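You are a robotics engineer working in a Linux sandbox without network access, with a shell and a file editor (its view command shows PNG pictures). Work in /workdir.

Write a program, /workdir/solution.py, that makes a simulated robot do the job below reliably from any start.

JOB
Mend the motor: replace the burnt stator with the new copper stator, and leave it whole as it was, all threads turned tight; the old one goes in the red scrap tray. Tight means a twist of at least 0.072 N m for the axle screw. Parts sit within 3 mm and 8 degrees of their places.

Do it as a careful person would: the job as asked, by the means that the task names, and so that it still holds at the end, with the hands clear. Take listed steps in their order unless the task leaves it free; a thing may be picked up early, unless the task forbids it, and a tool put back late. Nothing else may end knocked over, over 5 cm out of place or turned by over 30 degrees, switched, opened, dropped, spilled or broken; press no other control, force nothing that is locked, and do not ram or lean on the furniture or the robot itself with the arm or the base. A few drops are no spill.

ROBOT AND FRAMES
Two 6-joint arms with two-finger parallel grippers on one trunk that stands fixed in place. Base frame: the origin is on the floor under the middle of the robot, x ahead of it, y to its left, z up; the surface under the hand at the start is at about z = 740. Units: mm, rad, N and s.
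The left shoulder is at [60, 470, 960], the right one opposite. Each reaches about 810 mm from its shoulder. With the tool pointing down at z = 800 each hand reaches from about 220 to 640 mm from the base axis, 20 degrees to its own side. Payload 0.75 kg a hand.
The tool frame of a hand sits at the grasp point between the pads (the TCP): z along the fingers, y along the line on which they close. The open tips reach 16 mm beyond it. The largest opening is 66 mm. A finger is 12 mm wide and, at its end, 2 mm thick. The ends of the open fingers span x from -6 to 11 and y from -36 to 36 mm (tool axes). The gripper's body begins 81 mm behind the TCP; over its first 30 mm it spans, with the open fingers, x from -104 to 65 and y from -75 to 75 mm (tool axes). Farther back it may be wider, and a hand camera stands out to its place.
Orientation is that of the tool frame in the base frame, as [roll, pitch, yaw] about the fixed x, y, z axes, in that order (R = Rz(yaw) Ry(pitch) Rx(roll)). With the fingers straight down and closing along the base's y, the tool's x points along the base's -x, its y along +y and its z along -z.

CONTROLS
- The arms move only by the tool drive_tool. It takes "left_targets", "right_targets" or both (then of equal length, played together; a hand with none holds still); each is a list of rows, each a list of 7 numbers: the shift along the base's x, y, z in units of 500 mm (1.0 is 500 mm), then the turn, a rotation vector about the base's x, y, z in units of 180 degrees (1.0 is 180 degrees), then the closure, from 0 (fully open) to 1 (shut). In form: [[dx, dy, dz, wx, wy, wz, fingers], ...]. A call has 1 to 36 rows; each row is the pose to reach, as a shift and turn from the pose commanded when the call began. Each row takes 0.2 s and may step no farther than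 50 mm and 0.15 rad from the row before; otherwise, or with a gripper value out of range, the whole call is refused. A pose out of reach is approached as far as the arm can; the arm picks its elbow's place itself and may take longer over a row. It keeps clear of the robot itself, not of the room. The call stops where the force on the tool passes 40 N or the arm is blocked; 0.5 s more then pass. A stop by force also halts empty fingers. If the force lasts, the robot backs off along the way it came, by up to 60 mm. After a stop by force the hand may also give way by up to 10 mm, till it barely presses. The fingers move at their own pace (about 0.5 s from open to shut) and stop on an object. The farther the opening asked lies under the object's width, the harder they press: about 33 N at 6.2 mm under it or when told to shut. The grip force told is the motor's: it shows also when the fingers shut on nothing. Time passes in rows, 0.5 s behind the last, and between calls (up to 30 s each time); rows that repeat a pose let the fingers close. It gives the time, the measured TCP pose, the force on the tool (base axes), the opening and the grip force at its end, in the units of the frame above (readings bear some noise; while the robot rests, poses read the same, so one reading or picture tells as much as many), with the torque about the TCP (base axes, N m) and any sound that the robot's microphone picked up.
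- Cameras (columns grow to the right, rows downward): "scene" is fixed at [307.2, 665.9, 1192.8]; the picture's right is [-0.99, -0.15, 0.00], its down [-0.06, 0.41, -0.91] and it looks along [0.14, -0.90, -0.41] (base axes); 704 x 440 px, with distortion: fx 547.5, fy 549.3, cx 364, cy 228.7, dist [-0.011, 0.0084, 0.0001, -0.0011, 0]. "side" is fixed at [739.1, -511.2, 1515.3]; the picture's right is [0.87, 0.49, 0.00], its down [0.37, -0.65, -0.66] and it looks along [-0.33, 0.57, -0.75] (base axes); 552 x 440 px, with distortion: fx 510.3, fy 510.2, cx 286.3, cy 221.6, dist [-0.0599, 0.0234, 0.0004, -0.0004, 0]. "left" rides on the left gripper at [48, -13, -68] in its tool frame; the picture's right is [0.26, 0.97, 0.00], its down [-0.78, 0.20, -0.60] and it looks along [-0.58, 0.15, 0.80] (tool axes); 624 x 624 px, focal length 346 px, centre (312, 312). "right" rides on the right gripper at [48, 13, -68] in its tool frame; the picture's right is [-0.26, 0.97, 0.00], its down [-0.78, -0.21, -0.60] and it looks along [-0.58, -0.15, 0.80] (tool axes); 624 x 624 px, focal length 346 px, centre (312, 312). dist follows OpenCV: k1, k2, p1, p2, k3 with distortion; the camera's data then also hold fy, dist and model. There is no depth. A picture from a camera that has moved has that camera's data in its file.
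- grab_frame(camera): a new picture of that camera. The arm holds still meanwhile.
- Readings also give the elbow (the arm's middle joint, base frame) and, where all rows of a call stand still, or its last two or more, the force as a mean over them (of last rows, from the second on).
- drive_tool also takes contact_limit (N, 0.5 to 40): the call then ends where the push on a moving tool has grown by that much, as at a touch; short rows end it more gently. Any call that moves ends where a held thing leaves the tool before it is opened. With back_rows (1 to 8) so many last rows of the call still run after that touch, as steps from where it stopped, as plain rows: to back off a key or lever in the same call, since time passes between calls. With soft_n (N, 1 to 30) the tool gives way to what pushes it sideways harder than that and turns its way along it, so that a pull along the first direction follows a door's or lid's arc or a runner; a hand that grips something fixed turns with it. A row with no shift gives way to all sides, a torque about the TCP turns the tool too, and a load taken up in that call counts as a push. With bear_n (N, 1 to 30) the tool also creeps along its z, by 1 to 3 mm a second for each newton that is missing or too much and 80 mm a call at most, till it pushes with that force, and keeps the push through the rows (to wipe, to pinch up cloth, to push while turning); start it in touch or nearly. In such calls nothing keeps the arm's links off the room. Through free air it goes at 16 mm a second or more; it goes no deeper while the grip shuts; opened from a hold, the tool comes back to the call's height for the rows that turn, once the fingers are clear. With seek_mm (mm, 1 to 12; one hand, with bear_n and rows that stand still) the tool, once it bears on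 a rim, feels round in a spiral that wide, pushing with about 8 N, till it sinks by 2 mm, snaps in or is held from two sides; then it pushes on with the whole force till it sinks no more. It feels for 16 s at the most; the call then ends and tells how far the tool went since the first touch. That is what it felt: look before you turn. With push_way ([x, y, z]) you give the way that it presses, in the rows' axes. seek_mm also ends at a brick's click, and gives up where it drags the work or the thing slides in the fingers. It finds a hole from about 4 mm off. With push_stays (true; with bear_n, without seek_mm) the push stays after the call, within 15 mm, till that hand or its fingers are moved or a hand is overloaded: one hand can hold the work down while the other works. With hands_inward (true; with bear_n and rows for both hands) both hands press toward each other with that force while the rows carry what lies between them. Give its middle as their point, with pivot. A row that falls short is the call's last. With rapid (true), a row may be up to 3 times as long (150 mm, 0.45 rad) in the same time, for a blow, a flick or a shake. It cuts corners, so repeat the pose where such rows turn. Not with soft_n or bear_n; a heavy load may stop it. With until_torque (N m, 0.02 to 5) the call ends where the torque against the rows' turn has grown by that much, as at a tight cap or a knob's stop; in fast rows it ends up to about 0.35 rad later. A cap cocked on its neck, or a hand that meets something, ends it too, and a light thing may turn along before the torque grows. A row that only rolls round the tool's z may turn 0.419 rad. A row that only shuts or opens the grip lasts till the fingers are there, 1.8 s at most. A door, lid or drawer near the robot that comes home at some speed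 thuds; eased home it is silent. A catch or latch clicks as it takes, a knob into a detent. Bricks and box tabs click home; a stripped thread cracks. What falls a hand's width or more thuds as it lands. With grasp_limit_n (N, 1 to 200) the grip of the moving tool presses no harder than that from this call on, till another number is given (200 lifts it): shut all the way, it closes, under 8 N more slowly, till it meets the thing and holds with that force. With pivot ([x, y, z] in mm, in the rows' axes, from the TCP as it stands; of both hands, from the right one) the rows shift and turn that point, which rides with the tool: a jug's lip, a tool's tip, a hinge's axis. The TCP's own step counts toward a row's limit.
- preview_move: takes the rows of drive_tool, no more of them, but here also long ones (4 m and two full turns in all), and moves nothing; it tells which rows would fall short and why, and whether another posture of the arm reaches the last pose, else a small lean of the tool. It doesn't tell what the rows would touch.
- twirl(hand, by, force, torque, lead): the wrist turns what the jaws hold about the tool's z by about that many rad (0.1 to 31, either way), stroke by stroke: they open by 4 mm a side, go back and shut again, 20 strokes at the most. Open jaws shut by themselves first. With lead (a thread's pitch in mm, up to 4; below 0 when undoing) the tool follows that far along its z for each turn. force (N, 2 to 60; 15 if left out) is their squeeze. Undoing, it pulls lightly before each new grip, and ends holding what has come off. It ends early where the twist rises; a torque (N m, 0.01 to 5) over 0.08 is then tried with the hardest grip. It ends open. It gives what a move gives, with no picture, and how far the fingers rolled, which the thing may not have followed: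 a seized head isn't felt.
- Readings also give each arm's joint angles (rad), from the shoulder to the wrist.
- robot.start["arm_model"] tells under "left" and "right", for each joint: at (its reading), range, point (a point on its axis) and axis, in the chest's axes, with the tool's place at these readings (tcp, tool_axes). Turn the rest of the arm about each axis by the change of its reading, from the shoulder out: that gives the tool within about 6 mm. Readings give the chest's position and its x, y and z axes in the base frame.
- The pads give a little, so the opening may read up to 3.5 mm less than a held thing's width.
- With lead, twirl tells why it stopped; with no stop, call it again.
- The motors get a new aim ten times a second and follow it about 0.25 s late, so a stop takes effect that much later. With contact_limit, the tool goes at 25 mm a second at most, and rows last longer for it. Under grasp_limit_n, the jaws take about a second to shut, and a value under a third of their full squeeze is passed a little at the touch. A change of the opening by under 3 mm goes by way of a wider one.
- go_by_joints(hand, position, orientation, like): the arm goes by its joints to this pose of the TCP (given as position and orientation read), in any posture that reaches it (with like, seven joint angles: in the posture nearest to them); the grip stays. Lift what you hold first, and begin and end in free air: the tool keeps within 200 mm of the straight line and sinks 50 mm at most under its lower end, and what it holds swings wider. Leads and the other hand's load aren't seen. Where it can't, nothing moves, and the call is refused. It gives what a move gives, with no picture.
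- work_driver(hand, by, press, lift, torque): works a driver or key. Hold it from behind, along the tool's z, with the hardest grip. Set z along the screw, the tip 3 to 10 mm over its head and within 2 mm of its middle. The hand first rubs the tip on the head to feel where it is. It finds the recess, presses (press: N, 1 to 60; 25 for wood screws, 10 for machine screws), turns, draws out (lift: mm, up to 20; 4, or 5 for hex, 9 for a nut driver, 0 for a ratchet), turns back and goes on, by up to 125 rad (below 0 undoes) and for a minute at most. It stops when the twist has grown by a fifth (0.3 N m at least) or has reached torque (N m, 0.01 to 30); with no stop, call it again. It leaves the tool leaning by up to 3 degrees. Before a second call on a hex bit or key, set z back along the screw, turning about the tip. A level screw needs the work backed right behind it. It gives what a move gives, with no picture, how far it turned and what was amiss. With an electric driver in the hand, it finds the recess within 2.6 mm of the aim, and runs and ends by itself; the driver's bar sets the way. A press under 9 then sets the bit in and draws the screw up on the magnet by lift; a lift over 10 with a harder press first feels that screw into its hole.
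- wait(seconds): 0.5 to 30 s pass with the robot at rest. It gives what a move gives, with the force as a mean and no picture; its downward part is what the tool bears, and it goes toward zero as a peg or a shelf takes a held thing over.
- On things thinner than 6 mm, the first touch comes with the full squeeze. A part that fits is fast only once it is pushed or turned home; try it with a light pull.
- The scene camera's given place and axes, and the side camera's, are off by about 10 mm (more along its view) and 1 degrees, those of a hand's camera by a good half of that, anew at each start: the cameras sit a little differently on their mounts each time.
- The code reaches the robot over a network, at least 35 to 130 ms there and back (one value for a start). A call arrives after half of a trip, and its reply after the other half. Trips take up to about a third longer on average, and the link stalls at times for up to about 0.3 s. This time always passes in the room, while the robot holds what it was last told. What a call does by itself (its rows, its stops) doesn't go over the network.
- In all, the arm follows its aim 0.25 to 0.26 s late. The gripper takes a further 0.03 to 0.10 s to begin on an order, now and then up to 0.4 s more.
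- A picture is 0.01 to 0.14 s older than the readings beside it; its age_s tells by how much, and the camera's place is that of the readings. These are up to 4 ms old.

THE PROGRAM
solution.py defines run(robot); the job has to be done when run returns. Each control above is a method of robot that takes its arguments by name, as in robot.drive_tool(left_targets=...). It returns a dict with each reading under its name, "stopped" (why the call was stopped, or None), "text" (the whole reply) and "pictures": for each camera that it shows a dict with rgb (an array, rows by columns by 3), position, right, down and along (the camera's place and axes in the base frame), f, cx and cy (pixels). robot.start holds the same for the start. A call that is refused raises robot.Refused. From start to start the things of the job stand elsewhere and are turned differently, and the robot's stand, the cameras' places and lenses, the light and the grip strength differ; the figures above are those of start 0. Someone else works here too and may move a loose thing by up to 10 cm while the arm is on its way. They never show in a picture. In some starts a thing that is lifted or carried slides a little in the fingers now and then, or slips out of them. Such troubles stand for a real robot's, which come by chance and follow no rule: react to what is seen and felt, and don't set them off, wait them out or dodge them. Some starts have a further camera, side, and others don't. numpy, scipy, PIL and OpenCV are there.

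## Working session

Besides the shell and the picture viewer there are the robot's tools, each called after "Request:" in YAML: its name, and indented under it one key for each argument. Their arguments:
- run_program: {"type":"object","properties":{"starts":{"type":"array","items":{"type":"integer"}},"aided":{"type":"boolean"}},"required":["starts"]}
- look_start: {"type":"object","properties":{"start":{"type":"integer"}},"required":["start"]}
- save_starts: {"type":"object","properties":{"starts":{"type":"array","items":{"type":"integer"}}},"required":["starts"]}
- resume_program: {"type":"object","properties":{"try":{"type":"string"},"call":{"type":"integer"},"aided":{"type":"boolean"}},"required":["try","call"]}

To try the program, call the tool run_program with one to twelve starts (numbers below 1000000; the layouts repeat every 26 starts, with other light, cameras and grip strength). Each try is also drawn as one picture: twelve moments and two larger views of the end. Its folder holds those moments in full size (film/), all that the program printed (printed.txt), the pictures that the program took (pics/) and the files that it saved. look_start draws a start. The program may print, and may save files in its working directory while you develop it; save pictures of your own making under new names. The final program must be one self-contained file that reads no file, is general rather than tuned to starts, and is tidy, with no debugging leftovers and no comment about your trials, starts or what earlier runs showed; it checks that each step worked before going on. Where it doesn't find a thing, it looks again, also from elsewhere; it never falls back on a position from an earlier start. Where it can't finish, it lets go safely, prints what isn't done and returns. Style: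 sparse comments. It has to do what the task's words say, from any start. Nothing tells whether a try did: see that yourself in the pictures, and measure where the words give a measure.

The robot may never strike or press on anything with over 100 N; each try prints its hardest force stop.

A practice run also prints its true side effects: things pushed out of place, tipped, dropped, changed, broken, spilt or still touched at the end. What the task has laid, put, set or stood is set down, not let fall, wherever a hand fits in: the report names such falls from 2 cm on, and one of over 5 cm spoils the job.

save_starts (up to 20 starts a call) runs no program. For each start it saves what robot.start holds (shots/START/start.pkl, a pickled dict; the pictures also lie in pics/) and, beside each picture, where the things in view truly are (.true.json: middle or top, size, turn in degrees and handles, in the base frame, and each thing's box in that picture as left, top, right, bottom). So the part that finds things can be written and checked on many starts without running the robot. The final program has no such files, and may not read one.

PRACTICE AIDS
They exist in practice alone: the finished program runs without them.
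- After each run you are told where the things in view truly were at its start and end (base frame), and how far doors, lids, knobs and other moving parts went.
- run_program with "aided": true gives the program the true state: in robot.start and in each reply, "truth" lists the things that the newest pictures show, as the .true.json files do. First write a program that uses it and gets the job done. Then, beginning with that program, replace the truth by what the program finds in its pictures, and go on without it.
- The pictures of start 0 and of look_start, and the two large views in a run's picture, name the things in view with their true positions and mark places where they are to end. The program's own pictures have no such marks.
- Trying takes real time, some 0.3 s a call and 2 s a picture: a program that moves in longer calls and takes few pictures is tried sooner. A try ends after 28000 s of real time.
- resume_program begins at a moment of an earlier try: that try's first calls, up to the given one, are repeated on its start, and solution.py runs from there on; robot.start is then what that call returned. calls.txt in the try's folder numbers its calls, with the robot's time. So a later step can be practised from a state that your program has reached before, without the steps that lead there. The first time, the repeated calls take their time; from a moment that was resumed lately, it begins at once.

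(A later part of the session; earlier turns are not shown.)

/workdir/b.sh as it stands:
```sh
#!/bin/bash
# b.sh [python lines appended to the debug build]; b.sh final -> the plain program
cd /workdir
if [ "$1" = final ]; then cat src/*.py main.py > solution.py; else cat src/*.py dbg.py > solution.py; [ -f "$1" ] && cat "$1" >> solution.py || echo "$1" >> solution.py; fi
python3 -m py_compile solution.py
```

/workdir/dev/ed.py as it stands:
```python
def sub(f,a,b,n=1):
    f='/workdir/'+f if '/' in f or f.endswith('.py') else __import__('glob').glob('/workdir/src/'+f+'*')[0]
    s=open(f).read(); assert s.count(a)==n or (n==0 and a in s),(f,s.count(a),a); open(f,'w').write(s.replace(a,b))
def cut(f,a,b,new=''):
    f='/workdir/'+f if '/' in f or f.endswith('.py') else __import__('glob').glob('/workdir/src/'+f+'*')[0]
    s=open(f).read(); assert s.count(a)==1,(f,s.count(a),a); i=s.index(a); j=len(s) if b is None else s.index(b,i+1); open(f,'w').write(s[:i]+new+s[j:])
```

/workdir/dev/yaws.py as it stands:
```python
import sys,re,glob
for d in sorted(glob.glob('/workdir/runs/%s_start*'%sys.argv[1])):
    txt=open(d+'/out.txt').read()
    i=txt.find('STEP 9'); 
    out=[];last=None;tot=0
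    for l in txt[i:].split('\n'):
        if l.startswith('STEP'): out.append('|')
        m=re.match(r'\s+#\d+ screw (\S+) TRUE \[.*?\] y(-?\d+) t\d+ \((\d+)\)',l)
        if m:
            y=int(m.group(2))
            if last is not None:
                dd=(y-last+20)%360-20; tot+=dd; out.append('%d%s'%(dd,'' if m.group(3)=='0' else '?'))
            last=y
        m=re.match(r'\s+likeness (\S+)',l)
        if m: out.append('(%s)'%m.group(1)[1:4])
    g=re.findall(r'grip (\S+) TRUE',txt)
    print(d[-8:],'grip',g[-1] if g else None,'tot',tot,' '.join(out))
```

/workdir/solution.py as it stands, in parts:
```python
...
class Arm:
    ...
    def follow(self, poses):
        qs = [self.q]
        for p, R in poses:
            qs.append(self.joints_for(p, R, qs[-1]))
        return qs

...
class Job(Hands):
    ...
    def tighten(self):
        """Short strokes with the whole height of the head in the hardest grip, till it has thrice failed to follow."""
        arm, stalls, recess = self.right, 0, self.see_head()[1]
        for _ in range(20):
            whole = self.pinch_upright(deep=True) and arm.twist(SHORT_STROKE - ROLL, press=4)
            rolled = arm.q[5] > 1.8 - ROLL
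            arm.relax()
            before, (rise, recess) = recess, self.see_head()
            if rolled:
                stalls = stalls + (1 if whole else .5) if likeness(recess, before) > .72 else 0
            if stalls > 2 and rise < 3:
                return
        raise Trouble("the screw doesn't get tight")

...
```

```bash
cd /workdir; sed -i 's/dd=(y-last+20)%360-20/dd=(last-y+20)%360-20/' dev/yaws.py; python3 dev/yaws.py 074; python3 dev/yaws.py 071;  python3 dev/yaws.py 072; awk '/STEP 9/,/STEP 11/' runs/074_start265/out.txt | cut -c1-200 | grep -v "shift\|fit screw" | tail -50
```

```text
start262 grip 32.6 tot 2207 | 313 313 310 305 314 0 313 304 | 0 34 (.35) 1 (.89) 0 (.94) 0 (.87) |
start263 grip 33.1 tot 2202 | 312 313 306 313 313 313 289 | 0 24 (.47) 12 (.73) 6 (.84) 1 (.95) |
start264 grip 33.3 tot 2200 | 312 315 313 314 313 314 291 | 0 12 (.75) 14 (.51) 1 (.92) 0 (.91) 1 (.93) |
start265 grip 20.9 tot 2173 | 314 321 312 309 314 314 184 | 0 96 (.81) 7 (.83) 2 (.93) |
start266 grip 32.6 tot 2204 | 313 314 312 314 312 308 302 | 0 25 (.33) 2 (.85) 1 (.83) 1 (.87) |
start267 grip 32.2 tot 2201 | 310 315 311 313 314 314 292 | 0 29 (.35) 2 (.94) 1 (.95) 0 (.92) |
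start268 grip 29.0 tot 2199 | 313 313 311 316 315 315 292 | 0 16 (.68) 7 (.85) 1 (.83) 0 (.85) |
start269 grip 23.4 tot 2182 | 311 313 311 304 313 -1 311 305 | 0 7 (.87) 3 (.94) 5 (.88) |
start262 grip 32.7 tot 2177 | 315 (.25) 311 (.24) 315 (.23) 313 (.31) 315 (.39) 313 (.39) 294 (.32) 0 (.91) 1 (.91) | 0 |
start263 grip 32.6 tot 2176 | 311 (.29) 309 (.33) 313 (.26) 308 (.28) 315 (.24) 318 (.29) 286 (.49) 7 (.76) 9 (.79) | 0 |
start264 grip 33.2 tot 2201 | 312 (.46) 315 (.40) 311 (.45) 314 (.40) 314 (.41) 315 (.36) 293 (.56) 0 (.90) 27 (.32) 0 (.90) 0 (.96) | 0 |
start265 grip 20.9 tot 2181 | 312 (.26) 313 (.28) 310 (.29) 304 (.34) 315 (.29) 309 (.34) 301 (.31) 7 (.80) 10 (.69) 0 (.90) 0 (.93) | 0 |
start266 grip 32.9 tot 2178 | 312 (.25) 314 (.20) 310 (.19) 314 (.18) 313 (.18) 313 (.17) 299 (.27) 0 2 (.87) 1 (.92) | 0 |
start267 grip 32.2 tot 2182 | 311 (.40) 312 (.31) 311 (.37) 312 (.29) 314 (.32) 315 (.36) 300 (.47) 6 (.83) 1 (.90) | 0 |
start268 grip 29.1 tot 2195 | 0 313 (.29) 316 (.32) 314 (.30) 319 (.29) 314 (.30) 314 (.30) 280 (.82) 25 0 (.60) 0 (.70) 0 (.83) 0 0 (.78) | 0 |
start269 grip 22.5 tot 2170 | 312 (.55) 315 (.54) 310 (.53) 312 (.51) 315 (.50) 311 (.37) 291 (.63) 3 (.95) 1 (.91) | 0 |
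start262 grip 32.6 tot 0 
start263 grip 33.0 tot 0 
start264 grip 32.9 tot 0 
start265 grip 21.3 tot 0 
start266 grip 33.5 tot 0 
start267 grip 32.1 tot 0 
start268 grip 29.3 tot 0 
start269 grip 23.2 tot 0 
STEP 9 turn the screw in: call 382, 523 s, real 744 s
    #386 travel right 3 [ 0.  0. 99.] yaw 39 lean 1 miss [ 1. -0.  2.]
    #393 travel right 3 [ 0.  0. 99.] yaw -155 lean 1 miss [ 0. -1.  1.]
    #396 STANCE 0.89 0.49 -150 TRUE [ 0.  0. 66.] y-129 t0 (0) TRUE [ 0.  0. 62.] y-91 t0 (0)
    #399 screw 3.61 TRUE [ 0.  0. 66.] y-129 t0 (0) TRUE [ 0.  0. 62.] y-91 t0 (0)
      land True 3 at [-1.32 -1.19 86.34] miss [-0.65 -0.15 -0.54] [-0.2  0.2 -0.2] sag [  1. -23.  -9.   1.   1.   1.]
    pinch True 4 w 8.2 [-1.68 -1.25 85.69] [-5.2, -3.5, 3.2] grip 21.3 TRUE [ 0.  0. 42.] y-90 t0 (0)
    twist True 2.59 of 2.60 [-0.26 -1.07 85.93] w 8.2 F [-9.5, -8.7, -5.7] T [0.11, -0.17, 0.05]
    #407 screw 3.22 TRUE [ 0.  0. 65.] y-83 t0 (0) TRUE [ 0.  0. 62.] y-91 t0 (0)
    pinch True 1 w 8.3 [-2.23 -1.44 86.39] [10.6, 9.0, 1.8] grip 20.9 TRUE [ 0.  0. 42.] y-90 t0 (0)
    twist True 2.59 of 2.60 [-0.2  -0.78 87.28] w 7.7 F [5.2, 4.0, 0.7] T [0.15, -0.15, 0.0]
    #412 screw 2.96 TRUE [ 0.  0. 64.] y-44 t0 (0) TRUE [ 0.  0. 62.] y-91 t0 (0)
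      land True 2 at [-1.06 -0.95 85.96] miss [-0.09  0.28 -0.16] [-0.2 -0.2  0.1] sag [  0. -21. -13.   2.   4.   1.]
    pinch True 3 w 7.6 [-1.34 -0.86 85.42] [9.1, 8.3, 6.7] grip 21.2 TRUE [ 0.  0. 42.] y-90 t0 (0)
    twist True 2.59 of 2.60 [-0.12 -0.78 85.65] w 7.6 F [-11.2, -10.7, -7.3] T [0.18, -0.19, 0.01]
    #419 screw 2.58 TRUE [ 0.  0. 63.] y4 t0 (0) TRUE [ 0.  0. 62.] y-91 t0 (0)
    pinch True 1 w 7.9 [-0.96 -0.87 85.04] [-11.5, -8.9, 0.6] grip 22.0 TRUE [ 0.  0. 42.] y-90 t0 (0)
    twist True 2.59 of 2.60 [ 0.37 -0.69 85.78] w 7.6 F [-10.8, -9.4, -0.2] T [0.14, -0.17, 0.0]
    #424 screw 0.88 TRUE [ 0.  0. 63.] y55 t0 (0) TRUE [ 0.  0. 62.] y-91 t0 (0)
      land True 3 at [-1.29 -1.01 85.08] miss [ 1.12 -0.37 -0.44] [-0.   0.1  0.1] sag [  2. -22. -10.   1.   2.   4.]
    pinch True 4 w 7.8 [-0.9  -0.88 83.12] [10.7, 8.7, 7.1] grip 20.8 TRUE [ 0.  0. 42.] y-90 t0 (0)
    twist True 2.59 of 2.60 [-0.09 -0.9  83.03] w 7.8 F [0.1, 0.0, -2.8] T [0.2, -0.12, 0.02]
    #432 screw 0.87 TRUE [ 0.  0. 62.] y101 t0 (0) TRUE [ 0.  0. 62.] y-91 t0 (0)
      land True 5 at [-1.09 -0.88 85.08] miss [-0.42  1.06 -0.53] [ 0.1 -0.   0. ] sag [  2. -21. -10.   0.   3.   3.]
    pinch True 6 w 8.4 [-0.62 -0.44 84.4 ] [-11.5, -9.0, 1.4] grip 20.7 TRUE [ 0.  0. 42.] y-90 t0 (0)
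    twist True 2.59 of 2.60 [-0.   -1.15 84.22] w 7.4 F [5.9, 4.3, -2.2] T [0.07, 0.03, 0.02]
    #442 screw -0.30 TRUE [ 0.  0. 61.] y147 t0 (0) TRUE [ 0.  0. 62.] y-91 t0 (0)
    pinch True 1 w 7.8 [-1.08 -0.56 84.92] [-9.0, -8.9, 1.0] grip 21.2 TRUE [ 0.  0. 42.] y-90 t0 (0)
  #444 626s drive_tool {} stopped in row 12 (right hand): the held thing left the tool; the commanded pose is now the measured one []
    twist False 0.64 of 2.60 [-0.36 -0.57 87.33] w 0.0 F [0.1, -0.3, 0.1] T [-0.01, 0.06, 0.04]
    #449 travel right 4 [ 0.  0. 99.] yaw 4 lean 1 miss [-0. -1. -4.]
    #452 screw -1.26 TRUE [ 0.  0. 61.] y-37 t0 (0) TRUE [ 0.  0. 62.] y-91 t0 (0)
STEP 10 turn the screw tight: call 452, 634 s, real 870 s
    #455 screw -1.10 TRUE [ 0.  0. 61.] y-37 t0 (0) TRUE [ 0.  0. 62.] y-91 t0 (0)
      land True 3 at [-3.01 -1.97 85.05] miss [-0.13  1.11 -0.01] [-0.1  0.   0.2] sag [  2. -24.  -7.   0.   2.   3.]
    pinch True 6 w 8.0 [-2.03 -1.09 82.68] [8.0, 6.8, 0.0] grip 21.3 TRUE [ 0.  0. 42.] y-90 t0 (0)
    twist True -0.55 of -0.54 [-0.72 -0.33 82.72] w 8.0 F [12.6, 10.9, 3.6] T [-0.2, 0.14, 0.06]
    #466 screw -1.43 TRUE [ 0.  0. 61.] y-133 t0 (0) TRUE [ 0.  0. 62.] y-91 t0 (0)
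    likeness 0.819
      land True 2 at [-2.87 -1.78 85.06] miss [0.04 0.74 0.72] [ 0.2 -0.2 -0. ] sag [  1. -21. -11.   0.   4.   2.]
    pinch True 5 w 7.7 [-2.11 -1.15 82.5 ] [-6.2, -5.5, 4.7] grip 20.9 TRUE [ 0.  0. 42.] y-90 t0 (0)
    twist True -0.55 of -0.54 [ 0.84  2.39 84.04] w 7.6 F [-5.2, -4.0, -3.0] T [0.2, -0.25, 0.03]
    #476 screw -1.29 TRUE [ 0.  0. 61.] y-140 t0 (0) TRUE [ 0.  0. 62.] y-91 t0 (0)
    likeness 0.839
      land True 3 at [-2.94 -1.98 85.06] miss [-0.67 -0.58  0.53] [ 0.2  0.  -0.1] sag [  2. -21. -12.  -0.   5.   2.]
    pinch True 6 w 8.1 [-3.71 -2.17 82.69] [6.7, 5.9, 11.5] grip 20.9 TRUE [ 0.  0. 42.] y-90 t0 (0)
    twist True -0.54 of -0.54 [-0.04  1.65 84.49] w 7.9 F [0.8, 0.1, -3.9] T [0.28, -0.23, 0.03]
    #487 screw -1.83 TRUE [ 0.  0. 61.] y-142 t0 (0) TRUE [ 0.  0. 62.] y-91 t0 (0)
    likeness 0.936
STEP 11 withdraw: call 487, 678 s, real 922 s
```

```bash
cd /workdir; python3 - <<'E'
exec(open('/workdir/dev/ed.py').read())
sub('g', 'till it has thrice failed to follow."""', 'till it fails to follow four in a row."""')
sub('g', 'if stalls > 2 and rise < 3:', 'if stalls > 3 and rise < 3:')
E
./b.sh final; python3 dev/lint.py; wc -l solution.py; grep -n "truth\|open(\|pickle\|print(" solution.py; cp solution.py dev/final_075.py; cp -r src dev/src_075; md5sum solution.py
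```

```text
unused arg prepare t 740
unused arg adopt shot 775
unused arg outline eye 866
unused arg areas eye 869
unused arg areas eye 906
unused arg prepare t 938
unused arg prepare t 963
1740 lines; longest 128 ; over 130: 0 ; over 120: 25
1739 solution.py
1708:                print(f'{trouble}; trying again')
1735:        print(f'Gave up: {trouble}. Not done: ' + '; '.join(step[0] for step in steps) + '.')
1739:        print(f'The hands are not clear: {trouble}.')
29a939ba31c237d6d8eac5e2b742fe6b  solution.py
```

Request:
run_program:
  starts: [270,271,272,273,274,275,276,277]

```text
start 270: the program ran to its end; ended at 546 s after 405 calls; force stops 0; side effects: none; picture: runs/075_start270/film.png
truly, at the start (base frame, mm): copper stator middle [590.0, -127.0, 749.0], turned 10.0 degrees; ball bearing middle [465.0, -100.0, 798.0], turned -90.0 degrees; rotor bell middle [465.0, -100.0, 792.0], turned -90.0 degrees; brass cup washer middle [465.0, -100.0, 812.0], turned -90.0 degrees; axle screw middle [465.0, -100.0, 811.0], turned -90.0 degrees; burnt stator middle [465.0, -100.0, 784.0], turned -90.0 degrees; scrap top [347.0, 216.0, 744.0], turned -57.0 degrees; yellow screwdriver middle [370.0, -292.0, 824.0], turned -80.0 degrees; screwdriver holder middle [366.0, -273.0, 768.0], turned -80.0 degrees; red scrap tray middle [347.0, 216.0, 756.0], turned -57.0 degrees; stator holder middle [480.0, 115.0, 749.0], turned -90.0 degrees
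truly, at the end (base frame, mm): copper stator middle [465.0, -100.0, 784.0], turned 0.0 degrees; rotor bell middle [465.0, -100.0, 792.0], turned -90.0 degrees; brass cup washer middle [465.0, -100.0, 812.0], turned -160.0 degrees; axle screw middle [465.0, -100.0, 811.0], turned -14.0 degrees; burnt stator middle [349.0, 218.0, 752.0], turned -24.0 degrees; scrap top [347.0, 216.0, 744.0], turned -57.0 degrees; yellow screwdriver middle [370.0, -292.0, 824.0], turned -80.0 degrees; screwdriver holder middle [366.0, -273.0, 768.0], turned -80.0 degrees; red scrap tray middle [347.0, 216.0, 756.0], turned -57.0 degrees; stator holder middle [480.0, 115.0, 749.0], turned -90.0 degrees

start 271: the program ran to its end; ended at 585 s after 439 calls; force stops 0; side effects: none; picture: runs/075_start271/film.png
truly, at the start (base frame, mm): copper stator middle [588.0, -191.0, 749.0], turned 131.0 degrees; rotor bell middle [515.0, -150.0, 792.0], turned -90.0 degrees; brass cup washer middle [515.0, -150.0, 812.0], turned -90.0 degrees; scrap top [364.0, 58.0, 744.0], turned -101.0 degrees; yellow screwdriver middle [435.0, -307.0, 824.0], turned -54.0 degrees; screwdriver holder middle [424.0, -291.0, 768.0], turned -54.0 degrees; red scrap tray middle [364.0, 58.0, 756.0], turned -101.0 degrees; stator holder middle [530.0, 65.0, 749.0], turned -90.0 degrees; motor leaflet middle [777.0, -267.0, 873.0], turned -76.0 degrees
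truly, at the end (base frame, mm): copper stator middle [515.0, -150.0, 784.0], turned 120.0 degrees; ball bearing middle [515.0, -150.0, 798.0], turned -92.0 degrees; rotor bell middle [514.0, -150.0, 792.0], turned -90.0 degrees; brass cup washer middle [515.0, -150.0, 812.0], turned -128.0 degrees; axle screw middle [515.0, -150.0, 811.0], turned -16.0 degrees; burnt stator middle [360.0, 50.0, 752.0], turned -88.0 degrees; scrap top [364.0, 58.0, 744.0], turned -101.0 degrees; yellow screwdriver middle [435.0, -307.0, 824.0], turned -54.0 degrees; screwdriver holder middle [424.0, -291.0, 768.0], turned -54.0 degrees; red scrap tray middle [364.0, 58.0, 756.0], turned -101.0 degrees

start 272: the program ran to its end; ended at 504 s after 379 calls; force stops 0; side effects: none; picture: runs/075_start272/film.png
truly, at the start (base frame, mm): copper stator middle [403.0, -77.0, 754.0], turned 91.0 degrees; ball bearing middle [465.0, -100.0, 798.0], turned -90.0 degrees; rotor bell middle [465.0, -100.0, 792.0], turned -90.0 degrees; brass cup washer middle [465.0, -100.0, 812.0], turned -90.0 degrees; axle screw middle [465.0, -100.0, 811.0], turned -90.0 degrees; burnt stator middle [465.0, -100.0, 784.0], turned -90.0 degrees; scrap top [335.0, 96.0, 744.0], turned -77.0 degrees; red scrap tray middle [335.0, 96.0, 756.0], turned -77.0 degrees; stator holder middle [480.0, 115.0, 749.0], turned -90.0 degrees; yellow screwdriver middle [558.0, -278.0, 824.0], turned -82.0 degrees
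truly, at the end (base frame, mm): copper stator middle [465.0, -100.0, 784.0], turned 90.0 degrees; ball bearing middle [465.0, -100.0, 798.0], turned -90.0 degrees; rotor bell middle [465.0, -100.0, 792.0], turned -90.0 degrees; brass cup washer middle [465.0, -100.0, 812.0], turned -91.0 degrees; axle screw middle [465.0, -100.0, 811.0], turned -5.0 degrees; burnt stator middle [334.0, 83.0, 752.0], turned -90.0 degrees; scrap top [335.0, 96.0, 744.0], turned -77.0 degrees; yellow screwdriver middle [558.0, -278.0, 824.0], turned -82.0 degrees; screwdriver holder middle [555.0, -259.0, 768.0], turned -82.0 degrees; red scrap tray middle [335.0, 96.0, 756.0], turned -77.0 degrees; stator holder middle [480.0, 115.0, 749.0], turned -90.0 degrees

start 273: the program ran to its end; ended at 481 s after 360 calls; force stops 0; side effects: none; picture: runs/075_start273/film.png
truly, at the start (base frame, mm): copper stator middle [364.0, -11.0, 749.0], turned -157.0 degrees; ball bearing middle [465.0, -100.0, 798.0], turned -90.0 degrees; rotor bell middle [465.0, -100.0, 792.0], turned -90.0 degrees; brass cup washer middle [465.0, -100.0, 812.0], turned -90.0 degrees; axle screw middle [465.0, -100.0, 811.0], turned -90.0 degrees; burnt stator middle [465.0, -100.0, 784.0], turned -90.0 degrees; scrap top [348.0, 138.0, 744.0], turned -56.0 degrees; yellow screwdriver middle [340.0, -339.0, 824.0], turned -110.0 degrees; screwdriver holder middle [347.0, -320.0, 768.0], turned -110.0 degrees; red scrap tray middle [348.0, 138.0, 756.0], turned -56.0 degrees; stator holder middle [480.0, 115.0, 749.0], turned -90.0 degrees; motor leaflet middle [707.0, -120.0, 873.0], turned -71.0 degrees
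truly, at the end (base frame, mm): copper stator middle [465.0, -100.0, 784.0], turned -150.0 degrees; ball bearing middle [465.0, -100.0, 798.0], turned -90.0 degrees; rotor bell middle [465.0, -100.0, 792.0], turned -90.0 degrees; brass cup washer middle [465.0, -100.0, 812.0], turned -110.0 degrees; axle screw middle [465.0, -100.0, 811.0], turned 9.0 degrees; burnt stator middle [347.0, 113.0, 752.0], turned -55.0 degrees; scrap top [348.0, 136.0, 744.0], turned -55.0 degrees; yellow screwdriver middle [340.0, -339.0, 824.0], turned -110.0 degrees; screwdriver holder middle [347.0, -320.0, 768.0], turned -110.0 degrees; red scrap tray middle [348.0, 136.0, 756.0], turned -55.0 degrees; stator holder middle [480.0, 115.0, 749.0], turned -90.0 degrees

start 274: the program ran to its end; ended at 624 s after 465 calls; force stops 0; side effects: none; picture: runs/075_start274/film.png
truly, at the start (base frame, mm): copper stator middle [483.0, 187.0, 749.0], turned 150.0 degrees; ball bearing middle [465.0, -100.0, 798.0], turned -90.0 degrees; rotor bell middle [465.0, -100.0, 792.0], turned -90.0 degrees; brass cup washer middle [465.0, -100.0, 812.0], turned -90.0 degrees; axle screw middle [465.0, -100.0, 811.0], turned -90.0 degrees; burnt stator middle [465.0, -100.0, 784.0], turned -90.0 degrees; scrap top [358.0, 172.0, 744.0], turned -95.0 degrees; red scrap tray middle [358.0, 172.0, 756.0], turned -95.0 degrees; stator holder middle [480.0, 115.0, 749.0], turned -90.0 degrees; yellow screwdriver middle [392.0, -376.0, 824.0], turned -82.0 degrees; screwdriver holder middle [389.0, -356.0, 768.0], turned -82.0 degrees; motor leaflet middle [666.0, -51.0, 873.0], turned -94.0 degrees
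truly, at the end (base frame, mm): copper stator middle [465.0, -100.0, 784.0], turned 90.0 degrees; ball bearing middle [465.0, -100.0, 798.0], turned -90.0 degrees; rotor bell middle [466.0, -100.0, 792.0], turned -90.0 degrees; brass cup washer middle [466.0, -100.0, 812.0], turned -90.0 degrees; axle screw middle [465.0, -100.0, 811.0], turned -10.0 degrees; burnt stator middle [361.0, 178.0, 752.0], turned -64.0 degrees; scrap top [358.0, 172.0, 744.0], turned -95.0 degrees; yellow screwdriver middle [392.0, -376.0, 824.0], turned -82.0 degrees; screwdriver holder middle [389.0, -356.0, 768.0], turned -82.0 degrees; red scrap tray middle [358.0, 172.0, 756.0], turned -95.0 degrees; stator holder middle [480.0, 115.0, 749.0], turned -90.0 degrees
the burnt stator is not where it was; trying again
the fingers don't get round the copper stator; trying again
the fingers don't get round the copper stator; trying again
the fingers don't get round the copper stator; trying again

start 275: the program ran to its end; ended at 595 s after 418 calls; force stops 0; side effects: none; picture: runs/075_start275/film.png
truly, at the start (base frame, mm): copper stator middle [355.0, 87.0, 749.0], turned 31.0 degrees; ball bearing middle [465.0, -50.0, 798.0], turned -90.0 degrees; rotor bell middle [465.0, -50.0, 792.0], turned -90.0 degrees; brass cup washer middle [465.0, -50.0, 812.0], turned -90.0 degrees; axle screw middle [465.0, -50.0, 811.0], turned -90.0 degrees; burnt stator middle [465.0, -50.0, 784.0], turned -90.0 degrees; scrap top [325.0, 247.0, 744.0], turned -113.0 degrees; red scrap tray middle [325.0, 247.0, 756.0], turned -113.0 degrees; stator holder middle [480.0, 165.0, 749.0], turned -90.0 degrees; yellow screwdriver middle [545.0, -246.0, 824.0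], turned -95.0 degrees; screwdriver holder middle [547.0, -226.0, 768.0], turned -95.0 degrees
truly, at the end (base frame, mm): copper stator middle [465.0, -50.0, 784.0], turned 0.0 degrees; ball bearing middle [465.0, -50.0, 798.0], turned -90.0 degrees; rotor bell middle [466.0, -50.0, 792.0], turned -91.0 degrees; brass cup washer middle [465.0, -50.0, 812.0], turned 136.0 degrees; axle screw middle [465.0, -50.0, 811.0], turned 12.0 degrees; burnt stator middle [331.0, 250.0, 752.0], turned -58.0 degrees; scrap top [325.0, 247.0, 744.0], turned -113.0 degrees; red scrap tray middle [325.0, 247.0, 756.0], turned -113.0 degrees; yellow screwdriver middle [545.0, -246.0, 824.0], turned -95.0 degrees; screwdriver holder middle [547.0, -226.0, 768.0], turned -95.0 degrees; stator holder middle [480.0, 165.0, 749.0], turned -90.0 degrees
the copper stator is not where it was; trying again

start 276: the program ran to its end; ended at 493 s after 376 calls; force stops 0; side effects: none; picture: runs/075_start276/film.png
truly, at the start (base frame, mm): copper stator middle [366.0, -79.0, 755.0], turned 167.0 degrees; ball bearing middle [465.0, -200.0, 798.0], turned -90.0 degrees; rotor bell middle [465.0, -200.0, 792.0], turned -90.0 degrees; brass cup washer middle [465.0, -200.0, 812.0], turned -90.0 degrees; axle screw middle [465.0, -200.0, 811.0], turned -90.0 degrees; burnt stator middle [465.0, -200.0, 784.0], turned -90.0 degrees; scrap top [342.0, 69.0, 744.0], turned -110.0 degrees; red scrap tray middle [342.0, 69.0, 756.0], turned -110.0 degrees; stator holder middle [414.0, -70.0, 749.0], turned -100.0 degrees; yellow screwdriver middle [531.0, -433.0, 824.0], turned -71.0 degrees; screwdriver holder middle [525.0, -414.0, 768.0], turned -71.0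 degrees
truly, at the end (base frame, mm): copper stator middle [465.0, -200.0, 784.0], turned -179.0 degrees; ball bearing middle [465.0, -200.0, 798.0], turned -106.0 degrees; rotor bell middle [466.0, -199.0, 792.0], turned -90.0 degrees; brass cup washer middle [465.0, -199.0, 812.0], turned -90.0 degrees; axle screw middle [465.0, -200.0, 811.0], turned -24.0 degrees; burnt stator middle [337.0, 61.0, 752.0], turned -90.0 degrees; scrap top [342.0, 69.0, 744.0], turned -110.0 degrees; yellow screwdriver middle [531.0, -433.0, 824.0], turned -71.0 degrees; screwdriver holder middle [525.0, -414.0, 768.0], turned -71.0 degrees; red scrap tray middle [342.0, 69.0, 756.0], turned -110.0 degrees; stator holder middle [414.0, -70.0, 749.0], turned -100.0 degrees

start 277: the program ran to its end; ended at 525 s after 392 calls; force stops 0; side effects: none; picture: runs/075_start277/film.png
truly, at the start (base frame, mm): copper stator middle [590.0, -57.0, 749.0], turned 78.0 degrees; ball bearing middle [465.0, -100.0, 798.0], turned -90.0 degrees; rotor bell middle [465.0, -100.0, 792.0], turned -90.0 degrees; brass cup washer middle [465.0, -100.0, 812.0], turned -90.0 degrees; axle screw middle [465.0, -100.0, 811.0], turned -90.0 degrees; burnt stator middle [465.0, -100.0, 784.0], turned -90.0 degrees; scrap top [334.0, -69.0, 744.0], turned 64.0 degrees; yellow screwdriver middle [573.0, -308.0, 824.0], turned -63.0 degrees; stator holder middle [480.0, 115.0, 749.0], turned -90.0 degrees; red scrap tray middle [334.0, -69.0, 756.0], turned 64.0 degrees; screwdriver holder middle [564.0, -290.0, 768.0], turned -63.0 degrees; motor leaflet middle [756.0, -179.0, 873.0], turned -87.0 degrees
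truly, at the end (base frame, mm): copper stator middle [465.0, -100.0, 784.0], turned 90.0 degrees; ball bearing middle [465.0, -100.0, 798.0], turned -90.0 degrees; rotor bell middle [466.0, -100.0, 792.0], turned -90.0 degrees; brass cup washer middle [465.0, -100.0, 812.0], turned -105.0 degrees; axle screw middle [465.0, -100.0, 811.0], turned -59.0 degrees; burnt stator middle [334.0, -67.0, 752.0], turned -120.0 degrees; scrap top [334.0, -69.0, 744.0], turned 64.0 degrees; yellow screwdriver middle [573.0, -308.0, 824.0], turned -63.0 degrees; screwdriver holder middle [564.0, -290.0, 768.0], turned -63.0 degrees; red scrap tray middle [334.0, -69.0, 756.0], turned 64.0 degrees; stator holder middle [480.0, 115.0, 749.0], turned -90.0 degrees
```

View /workdir/runs/075_start270/film.png

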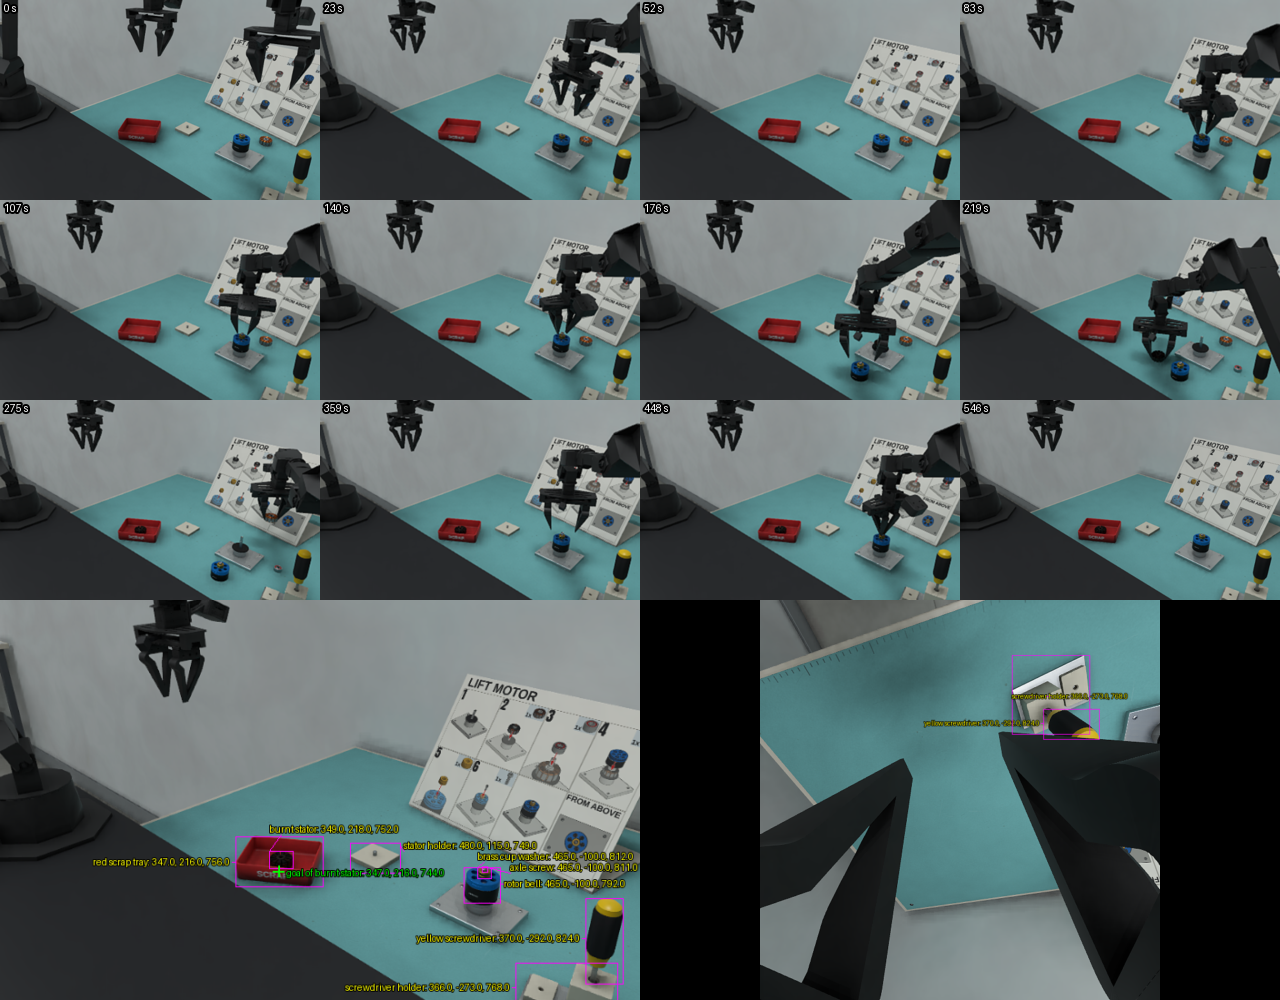

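```bash
cd /workdir; ls runs/075_start274; ls runs/075_start274/pics | wc -l; ls runs/075_start274/pics | grep png | tr '\n' ' '; sed -n 165,290p runs/075_start274/calls.txt | cut -c1-150 | head -130; cat dev/fsheet.py
```

```text
calls.txt
film
film.png
pics
printed.txt
solution.py
220
000_left.png 000_right.png 000_scene.png 000_side.png 003_right.png 006_right.png 008_right.png 010_right.png 012_right.png 015_right.png 018_right.png 020_right.png 022_right.png 025_right.png 029_left.png 031_left.png 033_left.png 036_left.png 038_left.png 040_left.png 044_right.png 053_right.png 062_right.png 068_right.png 077_right.png 085_right.png 091_right.png 100_right.png 106_right.png 116_right.png 118_right.png 120_right.png 129_right.png 136_right.png 140_right.png 142_right.png 144_right.png 153_right.png 160_right.png 165_right.png 167_right.png 170_right.png 178_right.png 185_right.png 190_left.png 195_left.png 198_left.png 200_left.png 204_left.png 209_left.png 217_left.png 220_left.png 223_left.png 225_left.png 227_left.png 230_left.png 235_left.png 241_left.png 246_right.png 248_right.png 250_right.png 256_right.png 259_right.png 261_right.png 267_right.png 269_right.png 271_right.png 278_right.png 280_right.png 283_right.png 286_right.png 289_right.png 297_right.png 300_right.png 306_right.png 311_right.png 316_right.png 318_right.png 320_right.png 323_right.png 327_right.png 331_right.png 335_right.png 339_right.png 342_right.png 344_right.png 347_right.png 351_right.png 354_right.png 361_right.png 369_right.png 373_right.png 377_right.png 381_right.png 388_right.png 396_right.png 403_right.png 414_right.png 423_right.png 433_right.png 438_right.png 445_right.png 451_right.png 457_right.png 460_right.png 468_right.png 477_right.png 487_right.png 497_right.png 507_right.png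 165 241.9 s drive_tool
166 242.0 s grab_frame
167 243.7 s drive_tool
168 244.9 s drive_tool
169 245.0 s grab_frame
170 246.7 s drive_tool
171 246.8 s grab_frame
172 248.5 s drive_tool
173 250.1 s drive_tool
174 250.2 s grab_frame
175 251.3 s drive_tool
176 252.7 s drive_tool
177 254.1 s drive_tool
178 255.9 s drive_tool
179 256.0 s grab_frame
180 256.9 s drive_tool
181 258.7 s drive_tool
182 260.3 s drive_tool
183 261.1 s drive_tool
184 262.1 s drive_tool
185 263.6 s drive_tool
186 263.6 s grab_frame
187 265.3 s drive_tool
188 266.5 s drive_tool
189 266.6 s grab_frame
190 268.2 s drive_tool
191 269.8 s drive_tool
192 269.9 s grab_frame
193 271.7 s drive_tool
194 271.8 s grab_frame
195 273.5 s drive_tool
196 273.6 s grab_frame
197 275.2 s drive_tool
198 276.6 s drive_tool
199 276.7 s grab_frame
200 278.1 s drive_tool
201 280.7 s drive_tool
202 281.5 s drive_tool
203 281.6 s grab_frame
204 283.4 s drive_tool
205 285.0 s drive_tool
206 285.8 s drive_tool
207 286.8 s drive_tool
208 288.2 s drive_tool
209 288.3 s grab_frame
210 289.6 s drive_tool
211 293.9 s drive_tool
212 298.5 s drive_tool
213 298.6 s grab_frame
214 300.4 s drive_tool
215 300.5 s grab_frame
216 302.2 s drive_tool
217 302.3 s grab_frame
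218 303.5 s drive_tool
219 305.3 s drive_tool
220 307.0 s drive_tool
221 308.4 s drive_tool
222 309.2 s drive_tool
223 309.3 s grab_frame
224 311.1 s drive_tool
225 311.2 s grab_frame
226 312.9 s drive_tool
227 313.0 s grab_frame
228 314.0 s drive_tool
229 316.2 s drive_tool
230 317.8 s drive_tool
231 319.2 s drive_tool
232 320.0 s drive_tool
233 320.1 s grab_frame
234 321.8 s drive_tool
235 321.9 s grab_frame
236 323.7 s drive_tool
237 323.8 s grab_frame
238 324.7 s drive_tool
239 326.1 s drive_tool
240 327.7 s drive_tool
241 329.0 s drive_tool
242 329.8 s drive_tool
243 329.9 s grab_frame
244 331.6 s drive_tool
245 331.7 s grab_frame
246 333.5 s drive_tool
247 335.1 s drive_tool
248 335.2 s grab_frame
249 336.8 s drive_tool
250 338.3 s drive_tool
251 338.4 s grab_frame
252 340.1 s drive_tool
253 342.1 s drive_tool
254 342.2 s grab_frame
255 344.0 s drive_tool
256 345.6 s drive_tool
257 347.2 s drive_tool
258 348.8 s drive_tool
259 350.4 s drive_tool
260 352.0 s drive_tool
261 352.1 s grab_frame
262 354.0 s drive_tool
263 355.6 s drive_tool
264 355.7 s grab_frame
265 357.4 s drive_tool
266 358.8 s drive_tool
267 360.2 s drive_tool
268 361.6 s drive_tool
269 363.0 s drive_tool
270 363.1 s grab_frame
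271 364.2 s drive_tool
272 365.6 s drive_tool
273 367.0 s drive_tool
274 367.1 s grab_frame
275 368.5 s drive_tool
276 369.3 s drive_tool
277 370.9 s drive_tool
278 372.1 s drive_tool
279 372.2 s grab_frame
280 373.9 s drive_tool
281 374.0 s grab_frame
282 375.7 s drive_tool
283 375.8 s grab_frame
284 376.9 s drive_tool
285 378.3 s drive_tool
286 378.4 s grab_frame
287 380.0 s drive_tool
288 381.8 s drive_tool
289 382.6 s drive_tool
290 382.7 s grab_frame
import sys, glob, os, cv2, numpy as np
run, cols, size, crop = sys.argv[1], int(sys.argv[2]), int(sys.argv[3]), [int(v) for v in sys.argv[4].split(',')]
lo, hi = int(sys.argv[5]), int(sys.argv[6])
fs = [f for f in sorted(glob.glob(f'/workdir/runs/{run}/pics/*.png')) if lo <= int(os.path.basename(f)[:3]) <= hi and 'scene' not in f and 'side' not in f]
tiles = []
for f in fs:
    im = cv2.imread(f); cx, cy, h = crop
    im = cv2.resize(im[max(cy-h,0):cy+h, max(cx-h,0):cx+h], (size, size), interpolation=cv2.INTER_CUBIC)
    cv2.putText(im, os.path.basename(f)[:-4], (4, 16), 0, .5, (0, 255, 255), 1)
    tiles.append(im)
while len(tiles) % cols: tiles.append(np.zeros_like(tiles[0]))
cv2.imwrite('/workdir/m.png', np.vstack([np.hstack(tiles[i:i+cols]) for i in range(0, len(tiles), cols)]))
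print(len(fs))
```

```bash
cd /workdir; python3 dev/fsheet.py 075_start274 5 310 312,312,312 217 297; cp m.png m1.png; ls runs/075_start270/pics | grep png | tr '\n' ' '; python3 dev/fsheet.py 075_start270 6 250 312,312,312 225 300
```

```text
23
000_left.png 000_right.png 000_scene.png 000_side.png 003_right.png 006_right.png 008_right.png 010_right.png 012_right.png 015_right.png 018_right.png 020_right.png 023_right.png 025_right.png 029_left.png 031_left.png 034_left.png 036_left.png 039_left.png 041_left.png 045_right.png 054_right.png 067_right.png 073_right.png 080_right.png 086_right.png 094_right.png 100_right.png 106_right.png 114_right.png 117_right.png 120_right.png 129_right.png 136_right.png 140_right.png 142_right.png 144_right.png 153_right.png 160_right.png 165_right.png 167_right.png 170_right.png 178_right.png 185_right.png 190_left.png 192_left.png 196_left.png 201_left.png 208_left.png 213_right.png 216_right.png 218_right.png 221_right.png 224_right.png 228_right.png 235_right.png 243_right.png 245_right.png 252_right.png 256_right.png 260_right.png 262_right.png 264_right.png 267_right.png 271_right.png 274_right.png 278_right.png 282_right.png 285_right.png 287_right.png 291_right.png 294_right.png 297_right.png 300_right.png 303_right.png 308_right.png 315_right.png 322_right.png 330_right.png 341_right.png 349_right.png 357_right.png 365_right.png 374_right.png 380_right.png 386_right.png 389_right.png 398_right.png 410_right.png 418_right.png 427_right.png 437_right.png 446_right.png 20
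```

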